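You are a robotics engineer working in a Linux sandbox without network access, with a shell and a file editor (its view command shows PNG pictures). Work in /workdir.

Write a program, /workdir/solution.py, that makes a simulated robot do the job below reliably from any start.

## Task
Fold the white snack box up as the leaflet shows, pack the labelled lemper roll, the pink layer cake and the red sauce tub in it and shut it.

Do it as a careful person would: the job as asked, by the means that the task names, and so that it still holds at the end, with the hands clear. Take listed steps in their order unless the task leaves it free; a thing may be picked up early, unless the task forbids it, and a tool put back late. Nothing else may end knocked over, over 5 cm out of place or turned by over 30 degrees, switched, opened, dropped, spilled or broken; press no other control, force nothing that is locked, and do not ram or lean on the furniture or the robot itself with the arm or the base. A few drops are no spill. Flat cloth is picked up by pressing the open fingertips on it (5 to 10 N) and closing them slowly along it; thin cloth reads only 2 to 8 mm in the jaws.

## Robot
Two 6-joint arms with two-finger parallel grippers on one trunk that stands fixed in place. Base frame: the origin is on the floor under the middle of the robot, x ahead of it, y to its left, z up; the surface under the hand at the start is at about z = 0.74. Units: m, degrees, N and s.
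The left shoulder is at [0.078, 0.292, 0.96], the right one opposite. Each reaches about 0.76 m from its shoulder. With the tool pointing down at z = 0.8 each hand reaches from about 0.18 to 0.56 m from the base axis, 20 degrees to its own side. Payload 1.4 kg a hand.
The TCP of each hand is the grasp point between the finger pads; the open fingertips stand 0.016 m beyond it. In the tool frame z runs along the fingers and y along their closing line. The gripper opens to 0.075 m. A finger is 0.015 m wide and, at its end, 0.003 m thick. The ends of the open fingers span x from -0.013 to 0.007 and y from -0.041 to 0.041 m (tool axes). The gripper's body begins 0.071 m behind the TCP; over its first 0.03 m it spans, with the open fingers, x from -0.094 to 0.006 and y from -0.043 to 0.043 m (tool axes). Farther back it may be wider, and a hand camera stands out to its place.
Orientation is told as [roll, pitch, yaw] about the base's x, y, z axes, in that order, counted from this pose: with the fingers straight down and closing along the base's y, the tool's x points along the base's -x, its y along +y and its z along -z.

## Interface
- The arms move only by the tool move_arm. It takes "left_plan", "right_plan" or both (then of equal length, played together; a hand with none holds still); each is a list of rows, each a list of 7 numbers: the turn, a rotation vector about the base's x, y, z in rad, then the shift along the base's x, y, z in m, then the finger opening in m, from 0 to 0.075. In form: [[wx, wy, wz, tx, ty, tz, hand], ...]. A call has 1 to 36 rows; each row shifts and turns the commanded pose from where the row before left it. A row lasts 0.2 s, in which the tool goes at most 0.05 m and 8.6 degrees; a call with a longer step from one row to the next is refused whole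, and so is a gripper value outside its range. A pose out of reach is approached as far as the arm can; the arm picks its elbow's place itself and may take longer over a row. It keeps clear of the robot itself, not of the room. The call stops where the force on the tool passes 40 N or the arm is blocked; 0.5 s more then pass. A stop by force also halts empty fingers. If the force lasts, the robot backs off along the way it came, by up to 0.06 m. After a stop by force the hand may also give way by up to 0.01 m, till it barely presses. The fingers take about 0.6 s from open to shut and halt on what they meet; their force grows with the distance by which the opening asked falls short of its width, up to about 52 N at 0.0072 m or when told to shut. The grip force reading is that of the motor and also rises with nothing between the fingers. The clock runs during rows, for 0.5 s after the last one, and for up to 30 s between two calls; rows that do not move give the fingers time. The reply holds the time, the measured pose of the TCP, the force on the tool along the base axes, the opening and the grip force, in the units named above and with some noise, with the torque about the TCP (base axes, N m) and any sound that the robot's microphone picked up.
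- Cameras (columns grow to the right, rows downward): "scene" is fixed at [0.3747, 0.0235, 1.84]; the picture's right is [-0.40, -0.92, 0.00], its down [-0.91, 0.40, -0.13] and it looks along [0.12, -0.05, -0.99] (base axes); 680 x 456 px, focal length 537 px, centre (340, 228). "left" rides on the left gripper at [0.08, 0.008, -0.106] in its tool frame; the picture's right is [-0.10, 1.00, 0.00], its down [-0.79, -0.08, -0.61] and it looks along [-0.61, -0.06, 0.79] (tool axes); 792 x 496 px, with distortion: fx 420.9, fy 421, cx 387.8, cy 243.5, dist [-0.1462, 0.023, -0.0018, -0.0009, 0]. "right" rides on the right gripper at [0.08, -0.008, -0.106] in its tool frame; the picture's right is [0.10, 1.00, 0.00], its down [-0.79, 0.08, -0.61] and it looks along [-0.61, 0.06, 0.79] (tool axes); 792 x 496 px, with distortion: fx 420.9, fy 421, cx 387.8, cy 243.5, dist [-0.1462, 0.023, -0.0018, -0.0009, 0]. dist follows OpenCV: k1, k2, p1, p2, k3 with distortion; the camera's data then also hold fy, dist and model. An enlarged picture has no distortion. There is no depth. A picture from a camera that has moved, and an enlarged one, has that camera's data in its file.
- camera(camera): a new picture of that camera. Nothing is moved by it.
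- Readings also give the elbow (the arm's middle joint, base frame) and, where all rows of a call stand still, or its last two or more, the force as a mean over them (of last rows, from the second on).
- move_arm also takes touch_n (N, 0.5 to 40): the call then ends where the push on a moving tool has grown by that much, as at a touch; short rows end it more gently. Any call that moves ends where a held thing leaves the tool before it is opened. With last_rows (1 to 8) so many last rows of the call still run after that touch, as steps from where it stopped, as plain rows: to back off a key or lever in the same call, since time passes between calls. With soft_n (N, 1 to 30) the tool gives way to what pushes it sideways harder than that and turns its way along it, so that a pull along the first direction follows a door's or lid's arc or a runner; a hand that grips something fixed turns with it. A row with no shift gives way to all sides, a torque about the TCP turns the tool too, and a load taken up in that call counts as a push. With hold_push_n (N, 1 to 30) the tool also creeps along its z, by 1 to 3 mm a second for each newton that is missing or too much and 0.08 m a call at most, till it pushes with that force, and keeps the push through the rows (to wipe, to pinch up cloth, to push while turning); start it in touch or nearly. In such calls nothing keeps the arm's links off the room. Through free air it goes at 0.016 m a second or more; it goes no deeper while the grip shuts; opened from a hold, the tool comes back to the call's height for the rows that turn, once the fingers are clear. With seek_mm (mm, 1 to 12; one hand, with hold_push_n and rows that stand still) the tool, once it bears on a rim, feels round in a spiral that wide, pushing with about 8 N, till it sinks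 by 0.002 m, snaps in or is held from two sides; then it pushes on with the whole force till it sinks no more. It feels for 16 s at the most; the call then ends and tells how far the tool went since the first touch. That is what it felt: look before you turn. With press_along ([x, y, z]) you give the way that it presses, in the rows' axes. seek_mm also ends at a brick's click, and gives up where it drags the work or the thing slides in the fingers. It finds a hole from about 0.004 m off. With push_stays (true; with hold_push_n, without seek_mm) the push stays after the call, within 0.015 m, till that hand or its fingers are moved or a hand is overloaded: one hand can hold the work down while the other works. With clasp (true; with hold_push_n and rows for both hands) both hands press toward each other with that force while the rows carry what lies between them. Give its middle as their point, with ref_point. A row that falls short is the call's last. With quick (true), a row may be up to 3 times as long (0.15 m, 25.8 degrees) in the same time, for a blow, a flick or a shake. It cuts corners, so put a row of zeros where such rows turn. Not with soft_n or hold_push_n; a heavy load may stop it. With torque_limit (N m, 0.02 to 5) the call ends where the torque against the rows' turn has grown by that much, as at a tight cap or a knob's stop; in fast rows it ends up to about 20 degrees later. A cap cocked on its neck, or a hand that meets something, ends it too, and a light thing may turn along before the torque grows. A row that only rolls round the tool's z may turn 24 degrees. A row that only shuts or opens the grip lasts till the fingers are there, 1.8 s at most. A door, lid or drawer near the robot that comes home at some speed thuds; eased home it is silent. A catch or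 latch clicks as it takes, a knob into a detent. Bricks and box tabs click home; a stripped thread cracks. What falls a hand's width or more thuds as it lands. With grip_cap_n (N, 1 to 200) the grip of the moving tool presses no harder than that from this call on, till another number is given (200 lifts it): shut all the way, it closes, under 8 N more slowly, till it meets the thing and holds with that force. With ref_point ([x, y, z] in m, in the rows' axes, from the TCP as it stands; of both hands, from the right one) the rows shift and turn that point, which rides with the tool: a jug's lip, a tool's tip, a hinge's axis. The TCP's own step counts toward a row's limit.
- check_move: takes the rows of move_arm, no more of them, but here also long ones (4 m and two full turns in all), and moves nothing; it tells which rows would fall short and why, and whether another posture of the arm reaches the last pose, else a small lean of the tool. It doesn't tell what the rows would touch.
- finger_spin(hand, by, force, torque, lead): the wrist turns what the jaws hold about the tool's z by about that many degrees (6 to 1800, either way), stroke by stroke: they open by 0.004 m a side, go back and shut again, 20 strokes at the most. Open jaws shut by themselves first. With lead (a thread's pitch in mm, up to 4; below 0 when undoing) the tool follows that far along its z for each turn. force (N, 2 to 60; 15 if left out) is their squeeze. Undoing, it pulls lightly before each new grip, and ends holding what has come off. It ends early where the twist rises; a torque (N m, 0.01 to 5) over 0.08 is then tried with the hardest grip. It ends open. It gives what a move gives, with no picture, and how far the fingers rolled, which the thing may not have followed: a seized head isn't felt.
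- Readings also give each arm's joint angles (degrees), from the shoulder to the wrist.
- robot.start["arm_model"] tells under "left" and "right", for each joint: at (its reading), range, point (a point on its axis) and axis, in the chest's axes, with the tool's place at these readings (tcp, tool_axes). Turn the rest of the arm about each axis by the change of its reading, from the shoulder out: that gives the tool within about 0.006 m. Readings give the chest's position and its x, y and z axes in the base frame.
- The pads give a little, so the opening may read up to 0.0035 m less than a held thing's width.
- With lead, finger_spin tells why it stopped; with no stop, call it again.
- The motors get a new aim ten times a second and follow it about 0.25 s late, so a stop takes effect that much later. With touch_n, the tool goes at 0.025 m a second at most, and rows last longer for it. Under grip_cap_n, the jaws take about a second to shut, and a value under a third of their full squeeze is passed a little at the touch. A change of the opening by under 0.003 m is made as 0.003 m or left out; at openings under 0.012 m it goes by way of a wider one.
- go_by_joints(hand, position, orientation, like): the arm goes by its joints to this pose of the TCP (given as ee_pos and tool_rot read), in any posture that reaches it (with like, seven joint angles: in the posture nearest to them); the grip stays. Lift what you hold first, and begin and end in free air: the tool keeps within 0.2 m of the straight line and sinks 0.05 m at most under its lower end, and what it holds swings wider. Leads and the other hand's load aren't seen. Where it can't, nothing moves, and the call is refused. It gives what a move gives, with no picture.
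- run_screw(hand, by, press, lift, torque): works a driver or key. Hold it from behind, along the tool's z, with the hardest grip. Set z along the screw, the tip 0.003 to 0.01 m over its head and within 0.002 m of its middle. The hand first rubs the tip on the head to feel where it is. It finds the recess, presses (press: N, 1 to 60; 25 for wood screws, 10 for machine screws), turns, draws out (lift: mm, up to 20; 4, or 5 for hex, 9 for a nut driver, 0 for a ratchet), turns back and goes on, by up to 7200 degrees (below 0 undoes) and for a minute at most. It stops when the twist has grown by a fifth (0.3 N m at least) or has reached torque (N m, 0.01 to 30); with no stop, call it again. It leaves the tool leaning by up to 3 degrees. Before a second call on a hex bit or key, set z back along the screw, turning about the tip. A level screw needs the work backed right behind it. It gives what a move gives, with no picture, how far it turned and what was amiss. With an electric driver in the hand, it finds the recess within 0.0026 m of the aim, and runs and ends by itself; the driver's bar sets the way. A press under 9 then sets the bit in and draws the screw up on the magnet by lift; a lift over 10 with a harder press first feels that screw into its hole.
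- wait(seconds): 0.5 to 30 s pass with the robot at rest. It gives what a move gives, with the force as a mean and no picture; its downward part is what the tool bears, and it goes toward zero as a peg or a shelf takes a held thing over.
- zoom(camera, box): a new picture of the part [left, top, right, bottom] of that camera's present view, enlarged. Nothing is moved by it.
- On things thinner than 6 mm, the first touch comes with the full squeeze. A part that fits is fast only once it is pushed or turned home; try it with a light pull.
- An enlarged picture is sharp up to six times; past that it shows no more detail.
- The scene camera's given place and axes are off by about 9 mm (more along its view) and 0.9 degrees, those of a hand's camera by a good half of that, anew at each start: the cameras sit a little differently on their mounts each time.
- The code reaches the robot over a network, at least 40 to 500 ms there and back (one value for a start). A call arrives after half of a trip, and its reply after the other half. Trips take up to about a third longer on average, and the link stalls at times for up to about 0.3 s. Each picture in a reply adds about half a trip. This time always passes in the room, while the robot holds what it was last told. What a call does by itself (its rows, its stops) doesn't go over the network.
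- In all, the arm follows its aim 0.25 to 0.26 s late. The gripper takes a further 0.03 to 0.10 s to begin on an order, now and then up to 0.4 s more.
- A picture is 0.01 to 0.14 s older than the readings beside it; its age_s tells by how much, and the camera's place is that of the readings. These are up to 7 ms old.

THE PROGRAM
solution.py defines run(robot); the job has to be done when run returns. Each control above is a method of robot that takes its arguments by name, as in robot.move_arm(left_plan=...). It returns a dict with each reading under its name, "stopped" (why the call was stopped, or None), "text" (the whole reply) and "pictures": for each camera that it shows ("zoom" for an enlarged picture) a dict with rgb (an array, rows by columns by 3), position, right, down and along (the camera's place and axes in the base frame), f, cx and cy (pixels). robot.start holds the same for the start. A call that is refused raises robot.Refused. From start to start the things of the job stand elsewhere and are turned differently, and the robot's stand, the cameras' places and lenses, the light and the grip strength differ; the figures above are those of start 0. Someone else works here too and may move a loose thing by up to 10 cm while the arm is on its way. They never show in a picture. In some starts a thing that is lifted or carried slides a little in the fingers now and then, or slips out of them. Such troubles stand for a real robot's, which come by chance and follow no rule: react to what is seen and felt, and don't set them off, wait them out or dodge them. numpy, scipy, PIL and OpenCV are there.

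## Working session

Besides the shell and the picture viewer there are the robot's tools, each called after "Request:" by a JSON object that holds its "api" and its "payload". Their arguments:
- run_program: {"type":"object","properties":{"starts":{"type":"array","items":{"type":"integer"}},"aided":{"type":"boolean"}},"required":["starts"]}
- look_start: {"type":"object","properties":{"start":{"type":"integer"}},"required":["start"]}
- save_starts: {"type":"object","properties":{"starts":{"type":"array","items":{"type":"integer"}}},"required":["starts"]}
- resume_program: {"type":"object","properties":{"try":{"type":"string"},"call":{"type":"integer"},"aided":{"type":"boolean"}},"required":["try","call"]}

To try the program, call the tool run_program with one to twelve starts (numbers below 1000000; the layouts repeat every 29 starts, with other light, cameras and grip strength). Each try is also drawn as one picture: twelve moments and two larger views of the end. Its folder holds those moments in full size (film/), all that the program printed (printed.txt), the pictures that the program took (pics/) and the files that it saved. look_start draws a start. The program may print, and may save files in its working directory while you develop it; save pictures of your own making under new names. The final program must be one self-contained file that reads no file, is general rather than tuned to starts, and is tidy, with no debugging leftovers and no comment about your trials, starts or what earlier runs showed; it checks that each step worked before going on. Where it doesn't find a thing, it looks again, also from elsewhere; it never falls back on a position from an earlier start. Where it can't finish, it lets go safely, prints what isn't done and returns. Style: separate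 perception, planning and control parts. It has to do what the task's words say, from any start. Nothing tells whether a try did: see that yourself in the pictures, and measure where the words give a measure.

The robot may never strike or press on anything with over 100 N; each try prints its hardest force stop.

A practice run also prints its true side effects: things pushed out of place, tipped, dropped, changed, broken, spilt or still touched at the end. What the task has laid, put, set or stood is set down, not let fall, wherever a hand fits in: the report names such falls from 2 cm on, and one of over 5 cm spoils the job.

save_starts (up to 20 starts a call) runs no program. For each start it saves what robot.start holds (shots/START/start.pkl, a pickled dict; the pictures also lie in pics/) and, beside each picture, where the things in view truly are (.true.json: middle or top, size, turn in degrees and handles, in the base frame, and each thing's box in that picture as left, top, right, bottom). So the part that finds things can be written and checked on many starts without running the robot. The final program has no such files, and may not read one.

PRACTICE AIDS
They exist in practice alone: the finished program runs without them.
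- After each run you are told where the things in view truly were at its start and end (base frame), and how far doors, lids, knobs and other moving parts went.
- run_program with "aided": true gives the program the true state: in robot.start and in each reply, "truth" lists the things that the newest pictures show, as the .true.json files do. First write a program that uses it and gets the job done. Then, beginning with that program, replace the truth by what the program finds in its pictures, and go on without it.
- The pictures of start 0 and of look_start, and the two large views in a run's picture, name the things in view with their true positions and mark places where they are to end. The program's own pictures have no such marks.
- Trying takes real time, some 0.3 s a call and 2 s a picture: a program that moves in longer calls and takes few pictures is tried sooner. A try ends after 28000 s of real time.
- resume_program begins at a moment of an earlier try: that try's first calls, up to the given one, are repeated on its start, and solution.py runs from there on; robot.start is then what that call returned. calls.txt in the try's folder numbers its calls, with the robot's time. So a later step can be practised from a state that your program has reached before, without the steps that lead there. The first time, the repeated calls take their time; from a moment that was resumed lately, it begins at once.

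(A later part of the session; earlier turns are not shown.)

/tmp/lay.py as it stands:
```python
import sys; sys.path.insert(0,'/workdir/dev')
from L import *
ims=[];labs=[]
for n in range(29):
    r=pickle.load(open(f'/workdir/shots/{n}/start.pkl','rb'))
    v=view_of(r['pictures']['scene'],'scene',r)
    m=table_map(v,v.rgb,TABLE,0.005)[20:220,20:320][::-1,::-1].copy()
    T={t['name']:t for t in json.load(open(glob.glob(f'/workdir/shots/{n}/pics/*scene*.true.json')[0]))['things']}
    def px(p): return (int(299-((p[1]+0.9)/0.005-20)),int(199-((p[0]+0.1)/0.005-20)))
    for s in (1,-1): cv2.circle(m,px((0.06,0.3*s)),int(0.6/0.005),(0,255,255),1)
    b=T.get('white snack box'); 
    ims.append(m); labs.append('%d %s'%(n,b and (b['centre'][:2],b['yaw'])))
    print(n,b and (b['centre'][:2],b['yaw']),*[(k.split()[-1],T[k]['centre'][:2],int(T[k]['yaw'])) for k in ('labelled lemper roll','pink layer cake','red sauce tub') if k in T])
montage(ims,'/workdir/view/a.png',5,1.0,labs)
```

```bash
cd /workdir && cat src/c_*.py
```

```text
# ----------------------------------------------------------------------------
# Perception
# ----------------------------------------------------------------------------
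class View:
    """A picture and the camera that took it."""

    def __init__(self, picture, camera, joints, openings):
        self.camera, self.joints, self.openings = camera, dict(joints), dict(openings)
        self.rgb = np.asarray(picture['rgb'])
        self.place = np.array(picture['position'], float)
        u, _, vt = np.linalg.svd(np.column_stack([picture['right'], picture['down'], picture['along']]))
        self.axes = u @ vt
        self.given = (self.place, self.axes)
        self.focal = vec(picture['f'], picture.get('fy', picture['f']))
        self.centre = vec(picture['cx'], picture['cy']) - 0.5
        self.lens = np.array(picture.get('dist', np.zeros(5)), float)
        self.size = vec(*self.rgb.shape[1::-1])
        self.shade = cv2.GaussianBlur(self.rgb[..., 1:].mean(2).astype(np.float32), (0, 0), 0.6)

    def project(self, points):
        """Pixels and depths of points; the depth is zero for points far outside the view."""
        c = (np.asarray(points) - self.place) @ self.axes
        x, y = np.moveaxis(c[..., :2] / np.maximum(c[..., 2:], 1e-3), -1, 0)
        r2 = x * x + y * y
        k1, k2, p1, p2, _ = self.lens
        scale = 1 + k1 * np.minimum(r2, 2.5) + k2 * np.minimum(r2, 2.5) ** 2
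        bent = np.stack([x * scale + 2 * p1 * x * y + p2 * (r2 + 2 * x * x),
                         y * scale + p1 * (r2 + 2 * y * y) + 2 * p2 * x * y], -1)
        bent = np.where((r2 < 2.5)[..., None], bent, np.stack([x, y], -1) * scale[..., None])
        return bent * self.focal + self.centre, np.where(r2 < 2.5, c[..., 2], 0.0)

    def rays(self, pixels):
        matrix = np.array([[self.focal[0], 0, self.centre[0]], [0, self.focal[1], self.centre[1]], [0, 0, 1]])
        flat = cv2.undistortPointsIter(np.asarray(pixels, float).reshape(-1, 1, 2), matrix, self.lens, None, None,
                                       (cv2.TERM_CRITERIA_COUNT, 20, 0))[:, 0]
        return np.column_stack([flat, np.ones(len(flat))]) @ self.axes.T

    def on_level(self, pixels, z):
        d = self.rays(pixels)
        return self.place + d * ((z - self.place[2]) / np.minimum(d[:, 2:], -1e-6))

    def inside(self, pixels, border=3):
        return ((pixels >= border) & (pixels < self.size - 1 - border)).all(-1)

    def cover(self, pieces, grow=0):
        """Mask of the pixels that convex pieces hide."""
        mask = np.zeros(self.rgb.shape[:2], np.uint8)
        for corners in pieces:
            pairs = (corners[:, None] + (corners - corners[:, None]) * np.linspace(0, 0.5, 4)[:, None, None, None])
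            points = pairs.reshape(-1, 3)
            points = points[(points - self.place) @ self.axes[:, 2] > 0.02]
            if len(points) > 2:
                pixels = np.clip(self.project(points)[0], -4000, 4000).round().astype(np.int32)
                cv2.fillConvexPoly(mask, cv2.convexHull(pixels), 1)
        if grow:
            mask = cv2.dilate(mask, cv2.getStructuringElement(cv2.MORPH_ELLIPSE, (2 * grow + 1, 2 * grow + 1)))
        return mask > 0


def edge_samples(spacing=4.0):
    """Points along all cut edges: panel number, place, direction along the edge."""
    rows = []
    for i, name in enumerate(NAMES):
        for cut in PANELS[name].cuts:
            for a, b in zip(cut, cut[1:]):
                n = int(round(np.linalg.norm(b - a) / spacing))
                rows += [(i, *(a + (b - a) * (k + 0.5) / n), HALF_CARD, *unit(b - a), 0) for k in range(n)]
    rows = np.array(rows)
    return rows[:, 0].astype(int), rows[:, 1:4], rows[:, 4:7]


EDGE_PANEL, EDGE_POINT, EDGE_ALONG = edge_samples()


def behind_card(frames, origin, points, sign):
    """Whether a panel lies between the points and the origin (sign -1) or beyond the points (sign 1)."""
    hit = np.zeros(len(points), bool)
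    for name in NAMES:
        R, t = frames[name]
        o, p = (origin - t) @ R / MM, (points - t) @ R / MM
        face = HALF_CARD + np.copysign(HALF_CARD, o[2] - HALF_CARD)
        drop = o[2] - p[:, 2]
        share = (o[2] - face) / np.where(abs(drop) < 1e-9, 1e-9, drop)
        cross = o[:2] + (p[:, :2] - o[:2]) * share[:, None]
        hull = PANELS[name].hull
        side = np.roll(hull, -1, 0) - hull
        inward = np.column_stack([-side[:, 1], side[:, 0]]) / np.linalg.norm(side, axis=1)[:, None]
        within = (cross @ inward.T - (hull * inward).sum(1) > -0.3).all(1)
        hit |= within & (share > 0) & (sign * (share - 1) * np.linalg.norm(p - o, axis=1) > 1.0)
    return hit


def carton_edges(view, carton, hidden):
    """The cut edges that the view should show: points, pixels, outward normals, panels, whether dark lies outside."""
    frames = carton.frames()
    R = np.array([frames[n][0] for n in NAMES])[EDGE_PANEL]
    t = np.array([frames[n][1] for n in NAMES])[EDGE_PANEL]
    middle = np.einsum('nij,nj->ni', R, EDGE_POINT) * MM + t
    along, normal = np.einsum('nij,nj->ni', R, EDGE_ALONG), R[:, :, 2]
    outward = np.cross(along, normal)
    sight = view.place - middle
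    sight /= np.linalg.norm(sight, axis=1)[:, None]
    facing = (sight * normal).sum(1)
    points = middle + normal * np.sign(facing)[:, None] * HALF_CARD * MM
    pixels, depth = view.project(points)
    step = view.project(points + along * MM)[0] - pixels
    across = np.column_stack([step[:, 1], -step[:, 0]]) / (np.linalg.norm(step, axis=1)[:, None] + 1e-9)
    across *= np.sign(((view.project(points + outward * MM)[0] - pixels) * across).sum(1))[:, None]
    keep = (depth > 0.02) & view.inside(pixels) & (abs(facing) > 0.08)
    keep[keep] &= ~hidden[tuple(pixels[keep].round().astype(int).T[::-1])]
    keep[keep] &= ~behind_card(frames, view.place, points[keep], -1)
    dark = ~behind_card(frames, view.place, (points + outward * MM)[keep], 1)
    weight = np.minimum(np.linalg.norm(step, axis=1)[keep] * 4 / 6, 1)
    return points[keep], pixels[keep], across[keep], EDGE_PANEL[keep], dark, weight


def edge_candidates(shade, pixels, across, reach):
    """Steps in brightness along each normal: their offsets and their signed heights (bright inside is positive)."""
    offsets = np.arange(-reach - 2, reach + 3, dtype=np.float32)
    line = pixels[:, None] + across[:, None] * offsets[:, None]
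    side = np.column_stack([across[:, 1], -across[:, 0]])[:, None]
    profile = sum(cv2.remap(shade, (line + side * k).astype(np.float32), None, cv2.INTER_LINEAR,
                            borderMode=cv2.BORDER_REPLICATE) for k in (-1.2, 0, 1.2)) / 3
    slope = profile[:, :-2] - profile[:, 2:]
    bright = np.maximum(profile[:, :-2], profile[:, 2:])[:, 1:-1] + 8
    sign = np.sign(slope[:, 1:-1])
    before, here, after = slope[:, :-2] * sign, slope[:, 1:-1] * sign, slope[:, 2:] * sign
    peak = (here > before) & (here >= after)
    shift = 0.5 * (after - before) / np.maximum(2 * here - before - after, 1e-6)
    return offsets[2:-2] + np.where(peak, shift, 0), np.where(peak, slope[:, 1:-1] / bright, 0)


FINGER_OUTLINE = np.array([(10.5, 21.9, -60.1), (7.3, 6.2, -13.7), (6.1, 2.15, 14.0), (4.2, 0, 15.9), (-8.2, 0, 14.3),
                           (-37.9, 0, -27.6)])
LINK_MASSES = (1.47, 0.98, 0.47, 0.4, 0.6)


def finger_edges(opening):
    """Points on the outline of both fingers and the outline's direction there, in the tool frame."""
    counts = (24, 12, 2, 6, 20)
    points = np.vstack([a + np.outer(np.linspace(0.08, 0.92, n), b - a)
                        for a, b, n in zip(FINGER_OUTLINE, FINGER_OUTLINE[1:], counts)]) * MM + Y * opening / 2
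    along = np.repeat([unit(d) for d in np.diff(FINGER_OUTLINE, axis=0)], counts, 0)
    flip = vec(1, -1, 1)
    return np.vstack([points, points * flip]), np.vstack([along, -along * flip])


def gravity_torques(hand, q):
    _, R, joints, axes = arm_links(hand, q)
    centres = [*((joints[1:4] + joints[2:5]) / 2), joints[4], joints[4] + 0.07 * R[:, 2]]
    moments = [np.cross(c - joints, -9.81 * m * Z) * (np.arange(6) < k)[:, None]
               for k, c, m in zip(range(2, 7), centres, LINK_MASSES)]
    return (sum(moments) * axes).sum(1)


def pixel_pull(view, points, pixels, across):
    """How far each pixel moves along its normal for each metre that its point moves along x, y, z."""
    return np.stack([((view.project(points + e * 1e-4)[0] - pixels) * across).sum(1) / 1e-4 for e in (X, Y, Z)], 1)


def settle_on_edges(J, offset, strength, weight, sigmas, information, deviation):
    """Step of the parameters that lays predicted edges on found ones, matching ever more narrowly."""
    step = np.zeros(J.shape[1])
    for sigma in np.repeat(sigmas, 2):
        like = strength * np.exp(-0.5 * ((offset - (J @ step)[:, None]) / sigma) ** 2)
        total = like.sum(1)
        target = (like * offset).sum(1) / (total + 1e-9)
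        found = total / (total + 0.15)
        w = weight * found / (2 * sigma) ** 2
        H = J.T @ (J * w[:, None]) + information
        step = np.linalg.solve(H, J.T @ (w * target) - information @ deviation)
    return step, H, found


WIDE_SEARCH = ((70, (35, 25, 18, 12)), (25, (10, 7, 5)), (10, (3, 2)), (4, (1.3, 1, 1)))


class Estimate:
    """What is known of the cameras' mounts, the joints' offsets and the carton, with its covariance."""
    MOUNT = {'left': slice(0, 6), 'right': slice(6, 12), 'scene': slice(12, 18)}
    OFFSETS = {'left': slice(18, 24), 'right': slice(24, 30)}
    PLACE, BENDS, SIZE = slice(30, 33), slice(33, 33 + len(CREASES)), 33 + len(CREASES)

    def __init__(self):
        self.x, self.flat = np.zeros(self.SIZE), 'base'
        hand = [0.004, 0.004, 0.006] + [0.007] * 3
        offsets = list(np.radians([0.8, 1.0, 1.3, 2.2, 1.3, 1.8]))
        self.cov = np.diag(np.square(2 * hand + [0.007, 0.007, 0.012] + [0.012] * 3 + 2 * offsets + [1e-4] * (self.SIZE - 30)))

    def carton(self, x=None):
        x = self.x if x is None else x
        place = x[self.PLACE]
        return Carton(place[:2], np.degrees(place[2]), zip(CREASES, np.degrees(x[self.BENDS])), self.flat)

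    def reset(self, i, value, spread):
        self.x[i] = value
        self.cov[i, :] = self.cov[:, i] = 0
        self.cov[i, i] = spread ** 2

    def expect_place(self, centre, yaw, shift, twist):
        for i, value, spread in zip(range(30, 33), (*centre[:2], np.radians(yaw)), (shift, shift, np.radians(twist))):
            self.reset(i, value, spread)

    def doubt_place(self, shift, twist):
        self.cov[self.PLACE, self.PLACE] += np.diag(np.square([shift, shift, np.radians(twist)]))

    def expect_bend(self, crease, degrees, spread):
        self.reset(33 + CREASES.index(crease), np.radians(degrees), np.radians(spread))

    def doubt_bends(self, creases, spread):
        for crease in creases:
            i = 33 + CREASES.index(crease)
            self.cov[i, i] += np.radians(spread) ** 2

    def bend_spread(self, crease):
        i = 33 + CREASES.index(crease)
        return np.degrees(np.sqrt(self.cov[i, i]))

    def joint_error(self, hand, q, x=None):
        return (self.x if x is None else x)[self.OFFSETS[hand]] + JOINT_GIVE * gravity_torques(hand, q)

    def aim_view(self, view, x=None):
        """Puts the view where its camera truly is; gives the derivative of that pose (shift, turn) by the state."""
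        x = self.x if x is None else x
        mount = x[self.MOUNT[view.camera]]
        G = np.zeros((6, self.SIZE))
        if view.camera == 'scene':
            view.place, view.axes = view.given[0] + mount[:3], exp_rot(mount[3:]) @ view.given[1]
            G[:, self.MOUNT['scene']] = np.eye(6)
            return G
        hand, q = view.camera, view.joints[view.camera]
        p0, R0 = forward(hand, q)
        p, R, joints, axes = arm_links(hand, q + self.joint_error(hand, q, x))
        view.place = p + R @ ((view.given[0] - p0) @ R0 + mount[:3])
        view.axes = R @ exp_rot(mount[3:]) @ R0.T @ view.given[1]
        G[:, self.MOUNT[hand]] = np.kron(np.eye(2), R)
        G[:, self.OFFSETS[hand]] = np.vstack([np.cross(axes, view.place - joints).T, axes.T])
        return G

    def robot_cover(self, view):
        """The pixels that the arms may hide."""
        self.aim_view(view)
        mask = np.zeros(view.rgb.shape[:2], bool)
        for hand in HANDS:
            q = view.joints[hand] + self.joint_error(hand, view.joints[hand])
            p, R = forward(hand, q)
            pieces = robot_pieces(hand, q, view.openings[hand])
            if hand == view.camera:
                mask |= view.cover(pieces[:5] + [slider_piece(view.openings[hand], hand) @ R.T + p], 7)
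            else:
                mask |= view.cover(pieces, 5)
        return mask

    def learn_mount(self, view):
        """Finds a hand camera's place on its gripper from the outline of the fingers; tells how well that fits."""
        hand, part = view.camera, self.MOUNT[view.camera]
        shade = cv2.GaussianBlur(view.rgb[..., 0].astype(np.float32), (0, 0), 0.6)
        information, x, q = np.linalg.inv(self.cov), self.x.copy(), view.joints[hand]
        local, along = finger_edges(view.openings[hand])
        for reach, sigmas in WIDE_SEARCH:
            G = self.aim_view(view, x)
            p, R = forward(hand, q + self.joint_error(hand, q, x))
            points = local @ R.T + p
            pixels = view.project(points)[0]
            run = view.project(points + along @ R.T * MM)[0] - pixels
            across = np.column_stack([-run[:, 1], run[:, 0]]) / np.linalg.norm(run, axis=1)[:, None]
            offset, height = edge_candidates(shade, pixels, across, reach)
            pull = pixel_pull(view, points, pixels, across)
            J = np.zeros((len(points), self.SIZE))
            J[:, part] = -np.hstack([pull, np.cross(points - view.place, pull)]) @ G[:, part]
            step, H, found = settle_on_edges(J, offset, np.clip((-height - 0.08) / 0.2, 0, 1), 2.0, sigmas,
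                                             information, x - self.x)
            x += step
        if found.mean() > 0.55:
            self.x, self.cov = x, np.linalg.inv(H)
        return found.mean()

    def fit_carton(self, view, hidden, start, search):
        """Fits the state to the carton's edges in a view, beginning at the state `start`."""
        wobble = vec(*[0.001] * 3, *[0.003] * 3) * (0.2 if view.camera == 'scene' else 1.0)
        information = np.zeros((self.SIZE + 6,) * 2)
        information[:-6, :-6], information[-6:, -6:] = np.linalg.inv(self.cov), np.diag(wobble ** -2)
        x, mean = np.r_[start, np.zeros(6)], np.r_[self.x, np.zeros(6)]
        for reach, sigmas in search:
            G = np.hstack([self.aim_view(view, x), np.eye(6)])
            view.place, view.axes = view.place + x[-6:-3], exp_rot(x[-3:]) @ view.axes
            carton = self.carton(x)
            points, pixels, across, panel, dark, weight = carton_edges(view, carton, hidden)
            if len(points) < 12:
                return None
            offset, height = edge_candidates(view.shade, pixels, across, reach)
            pull = pixel_pull(view, points, pixels, across)
            frames = carton.frames()
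            hinges = np.array([frames[c][0] @ PANELS[c].crease * MM + frames[c][1] for c in CREASES])
            axes = np.array([frames[c][0] @ PANELS[c].axis for c in CREASES])
            J = -np.hstack([pull, np.cross(points - view.place, pull)]) @ G
            J[:, self.PLACE] = np.column_stack([pull[:, :2], np.cross(points - carton.centre, pull)[:, 2]])
            moved = MOVED_BY[panel] - MOVED_BY[NAMES.index(self.flat)]
            J[:, self.BENDS] = (np.cross(axes, points[:, None] - hinges) * pull[:, None]).sum(2) * moved
            step, H, found = settle_on_edges(J, offset, edge_strength(height, dark), weight, sigmas, information, x - mean)
            x += step
        return Fit(x[:-6], np.linalg.inv(H)[:-6, :-6], pixels, panel, found, weight)

    def scan_bend(self, view, hidden, crease, angles):
        """For each angle of a crease, how strongly the view shows the edges that would follow from it."""
        self.aim_view(view)
        column, evidence = CREASES.index(crease), []
        moved = MOVED_BY[:, column] != MOVED_BY[NAMES.index(self.flat), column]
        for angle in angles:
            points, pixels, across, panel, dark, weight = carton_edges(view, self.carton().bent({crease: angle}), hidden)
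            own = moved[panel]
            if own.sum() < 4:
                evidence.append(0.0)
                continue
            slack = np.clip(0.0025 * view.focal[0] / np.linalg.norm(points[own] - view.place, axis=1), 1.5, 8)[:, None]
            offset, height = edge_candidates(view.shade, pixels[own], across[own], 16)
            like = (edge_strength(height, dark[own]) * np.exp(-0.5 * (offset / slack) ** 2)).max(1)
            evidence.append(weight[own] @ (like - 0.3))
        return np.array(evidence)

    def accept(self, fit):
        self.x, self.cov = fit.x, (fit.cov + fit.cov.T) / 2


def edge_strength(height, dark):
    return np.where(dark[:, None], np.clip((height - 0.08) / 0.25, 0, 1), np.clip((abs(height) - 0.025) / 0.08, 0, 1))


class Fit:
    def __init__(self, x, cov, pixels, panel, found, weight):
        self.x, self.cov, self.pixels, self.panel, self.found, self.weight = x, cov, pixels, panel, found, weight
        self.score = found @ weight / weight.sum()

    def support(self, name):
        """How many edge points of a panel are in view, and the share of them that was found."""
        w = self.weight * (self.panel == NAMES.index(name))
        return w.sum(), self.found @ w / (w.sum() + 1e-9)


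MAP_CORNER, MAP_CELL = vec(-0.1, -0.9), 0.004
MAP_POINTS = np.moveaxis(np.mgrid[:275, :425, :1], 0, -1)[:, :, 0] * MAP_CELL + vec(*MAP_CORNER, TABLE)


def table_map(view, image):
    """The image as it lies on the table's level; rows run along x, columns along y."""
    pixels, depth = view.project(MAP_POINTS)
    return cv2.remap(image.astype(np.float32), pixels.astype(np.float32), None, cv2.INTER_LINEAR) * (depth > 0)


def round_kernel(radius):
    return cv2.getStructuringElement(cv2.MORPH_ELLIPSE, (2 * int(radius) + 1,) * 2)


def find_carton(view, hidden, guess, twists):
    """The carton, shifted and turned so that its outline best matches the pale area of a view, and how well it does."""
    rgb = cv2.GaussianBlur(view.rgb.astype(np.float32), (0, 0), 0.7)
    white = np.percentile(rgb.min(2), 92)
    pale = table_map(view, np.clip((rgb.min(2) / white - 0.58) / 0.1, -1, 1) * ~hidden).astype(np.float32)
    half, best = 82, (-np.inf, guess)
    for twist in twists:
        carton = Carton(guess.centre, guess.yaw + twist, guess.bends, guess.flat)
        shape = np.zeros((2 * half + 1,) * 2, np.uint8)
        for corners in carton.pieces():
            cells = (view.on_level(view.project(corners)[0], TABLE) - guess.centre)[:, 1::-1] / MAP_CELL + half
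            cv2.fillConvexPoly(shape, cv2.convexHull((cells * 16).round().astype(np.int32)), 1, shift=4)
        rim = cv2.dilate(shape, np.ones((7, 7), np.uint8)) - shape
        band = shape - cv2.erode(shape, np.ones((7, 7), np.uint8))
        template = (band / band.sum() + shape / shape.sum() - 2 * (rim / rim.sum())).astype(np.float32) / 4
        score = cv2.matchTemplate(pale, template, cv2.TM_CCORR)
        i, j = np.unravel_index(score.argmax(), score.shape)
        if score[i, j] > best[0]:
            best = (score[i, j], Carton(MAP_POINTS[i + half, j + half], carton.yaw, guess.bends, guess.flat))
    return best[::-1]


TINTS = {'pale': (0.0, 0.0), 'wood': (0.29, -0.22), 'pink': (0.72, 0.25), 'red': (0.68, -0.17), 'green': (-0.05, -0.4)}


def tint_masks(view, white):
    """Sorts the pixels by their red and blue against their green, with the card's colour as white."""
    rgb = (cv2.GaussianBlur(view.rgb.astype(np.float32), (0, 0), 0.8) + 4) / white
    ratios = np.log(rgb[..., ::2] / rgb[..., 1:2])
    nearest = np.argmin([((ratios - tint) ** 2).sum(2) for tint in TINTS.values()], 0)
    return {name: nearest == i for i, name in enumerate(TINTS)}


class Tabletop:
    """The table as far as it has been seen: its extent, its bare places and the large things on it."""

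    def __init__(self):
        self.bare = self.covered = self.extent = np.zeros(MAP_POINTS.shape[:2], bool)
        self.fixtures = np.zeros((0, 3))

    def add(self, view, tints, hidden):
        near = np.linalg.norm(MAP_POINTS - view.place, axis=2) < (9 if view.camera == 'scene' else 0.55)
        wood = cv2.morphologyEx(tints['wood'].astype(np.uint8), cv2.MORPH_OPEN, round_kernel(2)) > 0
        self.bare = self.bare | (table_map(view, wood & ~hidden) > 0.5) & near
        self.covered = self.covered | (table_map(view, ~wood & ~hidden) > 0.5) & near

    def conclude(self, carton):
        blank = np.zeros(self.bare.shape, np.uint8)
        blank[self.cells(carton_points(carton))] = 1
        blank = cv2.dilate(blank, round_kernel(5))
        solid = cv2.morphologyEx(self.bare.astype(np.uint8), cv2.MORPH_OPEN, round_kernel(4)) > 0
        labels = cv2.connectedComponents((cv2.dilate(solid.astype(np.uint8), round_kernel(8)) | blank))[1]
        table = (labels == labels[self.cells(carton.centre)]) & solid
        extent = cv2.fillConvexPoly(0 * blank, cv2.convexHull(cv2.findNonZero(table.astype(np.uint8))), 1)
        large = cv2.morphologyEx((self.covered & ~self.bare & (blank == 0)).astype(np.uint8), cv2.MORPH_OPEN, round_kernel(9))
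        large &= cv2.erode(extent, round_kernel(4))
        self.extent = cv2.distanceTransform(extent, cv2.DIST_L2, 5) * MAP_CELL
        self.fixtures = MAP_POINTS[::2, ::2][large[::2, ::2] > 0]

    @staticmethod
    def cells(points):
        cells = ((points[..., :2] - MAP_CORNER) / MAP_CELL).round().astype(int)
        return tuple(np.moveaxis(np.clip(cells, 0, np.array(MAP_POINTS.shape[:2]) - 1), -1, 0))

    def inset(self, points):
        """How far points lie inside the table's edge."""
        return self.extent[self.cells(points)]

    def overrun(self, carton, clearance=0.012):
        """How far the carton would have to come nearer to keep clear of what stands behind it."""
        points = carton_points(carton)[::3]
        behind = self.fixtures[self.fixtures[:, 0] > 0.55]
        beside = abs(points[:, None, 1] - behind[:, 1]) < clearance
        return np.max((points[:, None, 0] + clearance - behind[:, 0])[beside], initial=0.0)

    def obstacles(self):
        """Points of the large things, taken to rise steeply from their feet."""
        return np.vstack([self.fixtures[::3] + vec(0.6, 0, 1) * h for h in (0, 0.03, 0.06, 0.1, 0.15, 0.2)])


def fit_snack(view, gains, snack):
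    """Shifts and turns a snack till its face and its body cover the most gain; gives it and its mean gain."""
    def gain(pose):
        moved = snack.at((*pose[:2], snack.foot[2]), pose[2])
        outlines = [view.project(moved.placed(part))[0] for part in (snack.body, snack.face)]
        corner = np.maximum(outlines[0].min(0).astype(int), 0)
        window = np.s_[corner[1]:max(int(outlines[0][:, 1].max()) + 2, 0), corner[0]:max(int(outlines[0][:, 0].max()) + 2, 0)]
        parts = np.zeros(gains[0][window].shape, np.uint8)
        if not parts.size:
            return -1.0
        for i, outline in enumerate(outlines):
            cv2.fillConvexPoly(parts, cv2.convexHull(((outline - corner) * 16).round().astype(np.int32)), i + 1, shift=4)
        area = max(cv2.contourArea(cv2.convexHull(outlines[0].astype(np.float32))), (parts > 0).sum())
        return sum(g[window][parts == i + 1].sum() for i, g in enumerate(gains)) / area

    moves = [sign * step for step in np.diag([1.0, 1.0, 1500.0])[:2 if snack.round else 3] for sign in (1, -1)]
    starts = [vec(*snack.foot[:2], yaw) for yaw in ([0] if snack.round else range(0, 180, 45))]
    results = []
    for pose in starts:
        best = gain(pose)
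        for step in (0.012, 0.006, 0.003, 0.0015, 0.0007):
            for _ in range(8):
                score, trial = max(((gain(pose + move * step), pose + move * step) for move in moves), key=lambda pair: pair[0])
                if score <= best:
                    break
                best, pose = score, trial
        results.append((best, *pose))
    score, x, y, yaw = max(results)
    return snack.at((x, y, snack.foot[2]), yaw), score


def find_snack(view, tints, hidden, card, snack, tabletop):
    """The snack where a view shows it, and how well it fits; `card` masks the carton, whose white is no label."""
    seen, own = ~hidden, tints[snack.colour] & ~hidden
    pale = tints['pale'] & ~card
    if snack.face_colour == 'pale':
        gains = [1.0 * own + 0.1 * pale - tints['wood'], 1.0 * pale + 0.5 * (own | tints['red'] | tints['pale'] & card) - 0.5 * tints['wood']]
    else:
        gains = [0.4 * ~(tints['wood'] | tints['pale'] & card) - 0.3 * tints['wood'], 1.5 * own - 0.5]
    gains = [g * seen for g in gains]
    count, labels, stats, centres = cv2.connectedComponentsWithStats(cv2.dilate(own.astype(np.uint8), round_kernel(4)))
    seeds, best = [], (None, 0.0)
    for i in range(1, count):
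        foot = view.on_level(centres[i], TABLE + snack.size[2] / 2)[0] - Z * snack.size[2] / 2
        area = (own & (labels == i)).sum() * (np.linalg.norm(foot - view.place) / view.focal[0]) ** 2
        if tabletop.inset(foot) > 0 and 0.04 < area / snack.size[:2].prod() < 2.5:
            seeds.append((area, *foot))
    for _, *foot in sorted(seeds)[-4:]:
        found, score = fit_snack(view, gains, snack.at(foot, 0))
        inside = view.cover([found.placed(found.body)])
        if own[inside].mean() > (0.06 if snack.colour == 'green' else 0.22) and score > best[1]:
            best = (found, score)
    return best
```

```bash
cd /workdir && cat /tmp/p.py; echo ------; cat dev/L.py; echo -----; cat tools/dry.py; echo ----; cat dev/fit0.py; cat dev/lay.py
```

```text
import sys; sys.path.insert(0,'/workdir/dev')
from L import *
from lay import LAY
ims=[]
def formed(C): 
    return C.bent({**{c:90 for c in CREASES if c not in('lid','flap',('wing',1),('wing',-1))},'front':88,'back':89})
for n in map(int,sys.argv[1:]) if sys.argv[1:] else range(29):
    r=pickle.load(open(f'/workdir/shots/{n}/start.pkl','rb')); E=Estimate(); t0=time.time()
    v=view_of(r['pictures']['scene'],'scene',r); hid=E.robot_cover(v); C0,sc=find_carton(v,hid,Carton((0.45,0),LAY[n]['box'][1]),[0]); C=Carton(*LAY[n]['box']); v.place=v.place+C.centre-C0.centre
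    p=v.project(carton_points(C))[0]; p=p[v.inside(p)].round().astype(int); p=p[~hid[p[:,1],p[:,0]]]; white=np.median(v.rgb[p[:,1],p[:,0]],0)+4
    t=tint_masks(v,white); T=Tabletop(); T.add(v,t,hid)
    pts=cv2.findNonZero(cv2.morphologyEx(T.bare.astype(np.uint8),cv2.MORPH_OPEN,round_kernel(4))); x,y,w,h=cv2.boundingRect(pts); R=np.zeros_like(T.bare); R[y:y+h,x:x+w]=1; T.bare=T.bare|(R&~T.covered); T.conclude(C)
    S=[s.at((*LAY[n][k][0],TABLE),LAY[n][k][1]) for k,s in zip(('roll','cake','tub'),SNACKS)]
    side=1 if cosd(C.yaw)<0 else -1; B=Bench(side,T.overrun(Bench(side,0).flat)); sw=swept_points(C,B,T); out='side %d back %.0f'%(side,450-B.flat.centre[0]*1e3)
    m=np.dstack([T.bare*90+(T.extent>0)*60,(T.extent>0)*100,T.covered*80]).astype(np.uint8); m[T.cells(sw)]=(200,200,120); m[T.cells(T.fixtures)]=255
    for i in range(3):
        others=S[:i]+S[i+1:]; obs=np.vstack([carton_points(C),T.obstacles()]+[o.points() for o in others]); m[T.cells(S[i].points())]=(255,0,0)
        if crowding(S[i].foot,sw,[])>0.008 or not next(packing_grips(S[i],obs),None):
            P=plan_parking(S[i],others,sw,T,obs)
            if P: g=P[0]; S[i]=P[1][-1]; out+=' | %d:%s h%d l%d t%d z%.0f crowd%.0f'%(i,g.hand[0],g.heading,g.lean,g.tilt,(P[1][1].foot[2]-TABLE)*1e3,crowding(S[i].foot,sw,others)*1e3); m[T.cells(S[i].points())]=(0,255,0)
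            else: out+=' | %d:NONE'%i
    t1=time.time(); out+=' | slide'
    for k in range(5):
        try: A=plan_slide(plan_slide_way(C,B.flat,T),T)
        except Setback: out+=' FAIL'; break
        W=plan_slide_way(C,B.flat,T); out+=' %d/%d'%(len(A['left']),len(W)); C=W[len(A['left'])-1]
        if len(A['left'])==len(W): break
    t2=time.time(); F=formed(B.square); out+=' | pack'
    for i in range(3):
        obs=np.vstack([carton_points(F,('base',)),T.obstacles()]+[o.points() for o in S[:i]+S[i+1:]]); P=plan_packing(S[i],F,obs)
        out+=' NONE' if not P else ' %s%d'%(P[0].hand[0],P[0].lean)+('' if P[1][2].foot[1]!=S[i].foot[1] else 'D')
        if P: S[i]=P[1][-1]
        elif sys.argv[1:]:
            print('  snack',i,S[i].foot,S[i].yaw,[(g.hand[0],round(g.heading),g.lean) for g,_ in packing_grips(S[i],obs)][:8])
            for g,(x,y,hd) in islice(packing_grips(S[i],obs),1):
                yaw=F.yaw+hd-g.heading; k=S[i]; b=k.at(F.at(-165*SIDE[g.hand],-25),yaw)
                st=[k,lifted(k,0.048),lifted(b,0.048),lifted(b,0.08),k.at(F.at(x,y-20,80),yaw),k.at(F.at(x,y-8,40),yaw),k.at(F.at(x,y,3),yaw)]
                for c,a in g.carry(st): print('    ',F.local(c.foot).round(),round(reach_margin(g.hand,[a])),round(xmin(g.hand,a)),round(1e3*room(g.hand,a.joints(g.hand),a.opening,obs)),round(1e3*gap([c.placed(c.body)],obs)),nearest(g.hand,a,F,('base',)))
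            for sl in SLOTS[S[i].name][:1]:
                a=Grip('left',0,*sl[3:]).approach(S[i])[-1]; print('   tip height',(np.vstack(gripper_pieces(a.opening))@a.axes.T+a.point-a.axes@a.offset)[:,2].min()-TABLE)
    print(n,out,'%.0f/%.0f/%.0fs'%(t1-t0,t2-t1,time.time()-t2),flush=True); ims.append(m[::-1,::-1][30:230,30:400].copy())
montage(ims,'/workdir/view/a.png',5,0.75)
------
"""offline: everything in src plus helpers"""
import glob,json,pickle,sys,time,subprocess
from PIL import Image
subprocess.run([sys.executable,'/workdir/tools/build.py'])
from core import *
exec(open('/workdir/dev/fit0.py').read())
sys.path.insert(0,'/workdir/tools')
from montage import montage
np.set_printoptions(precision=3,suppress=True,linewidth=200)
def load_pic(f):
    p=json.load(open(f.replace('.png','.json'))); p['rgb']=np.array(Image.open(f).convert('RGB')); return p
def sketch(carton,aims,looks=((0,0,-1),(1,0,0),(0,1,0)),centre=None,scale=700,size=(440,400),extra=()):
    """orthographic views; looks are in the carton's frame"""
    ims=[]; c=carton.at(0,0,90) if centre is None else centre
    shapes=[(np.column_stack([PANELS[n].hull,np.full(len(PANELS[n].hull),1.5)])*MM@R.T+t,(235,225,180)) for n,(R,t) in carton.frames().items()]
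    for h,a in aims.items():
        if a.joints(h) is not None: shapes+=[(p,(120,160,255) if h=='left' else (255,140,120)) for p in robot_pieces(h,a.joints(h),a.opening)]
    shapes+=[(p,(100,220,100)) for p in extra]
    for d in looks:
        d=carton.axes@unit(d); r=carton.axes[:,0] if abs(d[2])>0.95 else unit(np.cross(d,Z)); dn=np.cross(d,r); im=np.full((size[1],size[0],3),255,np.uint8)
        for pts,col in sorted(shapes,key=lambda s:-(s[0].mean(0)@d)):
            hull=cv2.convexHull((np.column_stack([(pts-c)@r,(pts-c)@dn])*scale+np.array(size)/2).round().astype(np.int32))
            o=im.copy(); cv2.fillConvexPoly(o,hull,col); im=cv2.addWeighted(o,0.55,im,0.45,0); cv2.polylines(im,[hull],True,(40,40,40),1,cv2.LINE_AA)
        ims.append(im)
    return ims
def pcs(h,a,cmd=False):
    q=a.joints(h)
    if q is None: return None
    if cmd: q=q+a.torques(h,q)*(1/JOINT_STIFFNESS+JOINT_GIVE)
    return robot_pieces(h,q,a.opening)
def cgap(h,a,C,without=(),fingers=True):
    p=pcs(h,a)
    return -99 if p is None else gap(p if fingers else p[2:],carton_points(C,without))*1e3
def tgap(h,a):
    p=pcs(h,a)
    return -99 if p is None else (np.vstack(p[2:])[:,2].min()-TABLE)*1e3
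def agap(l,r,cmd=False):
    a,b=pcs('left',l,cmd),pcs('right',r,cmd)
    return -99 if a is None or b is None else gap(a,piece_points(b),0.12)*1e3
def xmin(h,a,cmd=True):
    p=pcs(h,a,cmd)
    if p is None: return -99
    P=np.vstack(p[:-2]); P=P[P[:,2]<1.03]
    return P[:,0].min()*1e3
def frame(C,head,lean,roll):
    """head: lean heading (deg, box frame); roll: heading (box frame) of the tool x axis"""
    d=lambda a:C.axes@vec(cosd(a),sind(a),0)
    z=pointing(d(head),lean); R=turn(np.cross(-Z,z)/max(np.linalg.norm(np.cross(-Z,z)),1e-9),lean)
    return tool_frame(z,x=R@d(roll))
def search_hold(h,C,pt,force,cartons,others,opening=0.0,leans=(0,12,24,36),without=('base',),top=6,heads=range(0,360,30),rolls=range(0,360,30)):
    P=np.vstack([carton_points(c,without) for c in cartons]); O=np.vstack([piece_points(pcs(OTHER[h],a)) for a in others]) if others else np.zeros((0,3)); out=[]
    for lean in leans:
        for head in (heads if lean else [0]):
            for roll in rolls:
                a=Aim(C.at(*pt),frame(C,head,lean,roll),opening,force=force)
                m=reach_margin(h,[a,a.withdrawn(0.04)])
                if m<4: continue
                p=pcs(h,a); g=gap(p,P)*1e3; o=gap(p,O,0.08)*1e3; t=tgap(h,a); xm=xmin(h,a)
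                out.append((min(m/12,g/15,o/50,t/20,(xm-175)/25),head,lean,roll,round(m),round(g),round(o),round(t),round(xm)))
    out.sort(key=lambda r:(-min(r[0],1),r[2],-r[0]))
    for r in out[:top]: print('  score %.2f head %d lean %d roll %d | margin %d card %d arm %d table %d xmin %d'%r)
    return out
def judge(h,steps,hold=None,without=(),text=''):
    R=[(reach_margin(h,[a]),xmin(h,a),tgap(h,a),cgap(h,a,D,without),99 if hold is None else min(agap(*((a,hold) if h=='left' else (hold,a)),c) for c in (0,1))) for D,a in steps]
    R=np.array(R).round().astype(int); print(text,' '.join('%s %s'%(n,str(R[:,i].tolist()).replace(' ','')) for i,n in enumerate(('reach','xmin','table','card','arm')) if R[:,i].min()<(20,200,20,15,45)[i]))
def margins(h,D,a,hold,without,ahead=None):
    r=reach_margin(h,[a])
    if r<0: return (r,0,0,0,0)
    pts=carton_points(D,without); p=pcs(h,a)
    return (r,min(xmin(h,a),xmin(h,a,False)),tgap(h,a),gap(p,pts,0.03)*1e3,99 if hold is None else gap(pcs(h,a,True),hold,0.06)*1e3)
def optimise(h,make,P,hold,without,want=(20,200,20,18,45),scale=(10,10,10,6,12),smooth=0.004,steps=(12,6,3),free=None):
    """make(i,p)->(D,aim); coordinate descent on the rows of P"""
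    P=np.array(P,float); cache={}; hp=None if hold is None else piece_points(pcs(OTHER[h],hold))
    def cost(i,p):
        k=(i,*p)
        if k not in cache:
            D,a=make(i,p); m=np.array(margins(h,D,a,hp,without)); cache[k]=(np.sum((np.maximum(want-m,0)/scale)**2),m)
        return cache[k][0]
    total=lambda P:sum(cost(i,p) for i,p in enumerate(P))+smooth*np.sum(np.diff(P,axis=0)**2)/4
    best=total(P); n=len(P)
    groups=[[i] for i in range(n)]+[list(range(i)) for i in range(2,n+1)]+[list(range(i,n)) for i in range(1,n-1)]
    for st in steps:
        better=True
        while better:
            better=False
            for g in groups:
                for j in (range(P.shape[1]) if free is None else free):
                    for d in (st,-st):
                        Q=P.copy(); Q[g,j]+=d; c=total(Q)
                        if c<best-1e-3: best,P,better=c,Q,True
    print('cost %.2f'%best)
    for i,p in enumerate(P): print('  ',p.round().astype(int).tolist(),cache[(i,*p)][1].round().astype(int))
    return P
def nearest(h,a,D,without=()):
    p=pcs(h,a); N=['f']*4+['palm','body','stick','cam','motor','wrist','fore','upper']
    r=min((gap([p[i]],carton_points(D,[m for m in NAMES if m!=n]),0.04)*1e3,str(n),N[i]) for n in NAMES if n not in without for i in range(len(p)))
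    return '%.0f %s %s'%r
-----
"""dry run of solution.py: a robot that only follows its commands; reports reach / body / arm clashes"""
import sys,pickle,re,os,subprocess,runpy
subprocess.run([sys.executable,'/workdir/tools/build.py']); sys.path.insert(0,'/workdir/dev')
import H; from H import *
src=open('/workdir/solution.py').read(); m=re.search(r"Lab\(robot,'(\w+)'",src)
class Fake:
    class Refused(Exception): pass
    def __init__(s):
        if m:
            k=pickle.load(open(f'/workdir/marks/{m.group(1)}.pkl','rb')); s.first=k['start']; s.start=dict(k['A']['reading']); s.pose={h:forward(h,k['A']['command'][h]) for h in HANDS}
        else:
            s.first=s.start=pickle.load(open('/workdir/shots/%s/start.pkl'%(sys.argv[1:] or [28])[0],'rb')); s.pose={h:(np.array(s.start[h+'_ee_pos']),from_rpy(s.start[h+'_tool_rot'])) for h in HANDS}
        s.r={k:v for k,v in s.start.items() if k!='truth'}; s.start.pop('truth',None); s.n=0; s.rows=0
    def move_arm(s,**k):
        s.n+=1; worst=[9,9]; n=max(len(k.get(h+'_plan',())) for h in HANDS); s.rows+=n
        for i in range(n):
            for h in HANDS:
                if h+'_plan' in k:
                    r=np.array(k[h+'_plan'][i]); assert np.linalg.norm(r[3:6])<0.05 and np.linalg.norm(r[:3])<np.radians(8.6) and 0<=r[6]<=0.075,(h,r)
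                    s.pose[h]=(s.pose[h][0]+r[3:6],exp_rot(r[:3])@s.pose[h][1]); s.r[h+'_opening']=max(r[6],0.0024)
            if i%2==0 or i==n-1:
                P={h:robot_pieces(h,inverse(h,*s.pose[h]),s.r[h+'_opening']) for h in HANDS}
                V=np.vstack([p for h in HANDS for p in P[h][:10]]); worst[0]=min(worst[0],V[V[:,2]<1.03][:,0].min()); worst[1]=min(worst[1],gap(P['left'],piece_points(P['right']),0.03))
        if worst[0]<0.18 or worst[1]<0.015:
            import traceback; ln=[f.lineno for f in traceback.extract_stack() if f.filename.endswith('solution.py')]
            print('!! line',ln,'xmin %.0f arms %.0f'%(worst[0]*1e3,worst[1]*1e3),file=sys.stderr)
        for h in HANDS: s.r[h+'_ee_pos']=s.pose[h][0]; s.r[h+'_tool_rot']=to_rpy(s.pose[h][1])
        s.r.update(stopped=None,text=''); return dict(s.r)
    def wait(s,**k): return dict(s.r,text='')
    def camera(s,camera): return {'pictures':s.first['pictures']}
    def zoom(s,**k): return {'pictures':{'zoom':s.first['pictures']['scene']}}
H.Lab.mark=lambda s,n:None; H.Lab.keep=lambda *a:None; H.Lab.sync=lambda s,C=None:s.E.carton() if C is None else s.expect(C); Eyes.refine=Eyes.measure_bend=lambda *a,**k:None
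os.chdir('/tmp'); f=Fake(); so=sys.stdout
if 'v' not in sys.argv: sys.stdout=open('/dev/null','w')
runpy.run_path('/workdir/solution.py')['run'](f); print('dry ok',f.n,'calls',f.rows,'rows',file=so)
----
def draw_fit(view, f, hidden=None, scale=1):
    im = cv2.resize(view.rgb, None, fx=scale, fy=scale, interpolation=cv2.INTER_CUBIC).copy()
    if hidden is not None:
        cs,_=cv2.findContours(hidden.astype(np.uint8),cv2.RETR_LIST,cv2.CHAIN_APPROX_NONE)
        cv2.drawContours(im,[c*scale for c in cs],-1,(0,160,255),1)
    if f is not None:
        for p, g in zip(f.pixels, f.found):
            cv2.circle(im, tuple((((p + 0.5) * scale - 0.5) * 16).round().astype(int)), 20, (0, 220, 0) if g > 0.4 else (255, 0, 0), -1, cv2.LINE_AA, 4)
    return im
def view_of(pic,cam,r):
    return View(pic,cam,{h:inverse(h,np.array(r[h+'_ee_pos']),from_rpy(r[h+'_tool_rot'])) for h in HANDS},{h:r[h+'_opening'] for h in HANDS})
def between(A,B,t): return Carton(A.centre+(B.centre-A.centre)*t,A.yaw+wrap(B.yaw-A.yaw)*t,{k:v+(B.bends[k]-v)*t for k,v in A.bends.items()},A.flat)
import json,glob,numpy as np
LAY={}
for n in range(29):
    T={}
    for f in glob.glob(f'/workdir/shots/{n}/pics/*.true.json'):
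        for t in json.load(open(f))['things']: T[t['name']]=t
    LAY[n]={k:(np.array(T[v]['centre'][:2]),T[v]['yaw']) for k,v in dict(box='white snack box',roll='labelled lemper roll',cake='pink layer cake',tub='red sauce tub').items()}
```

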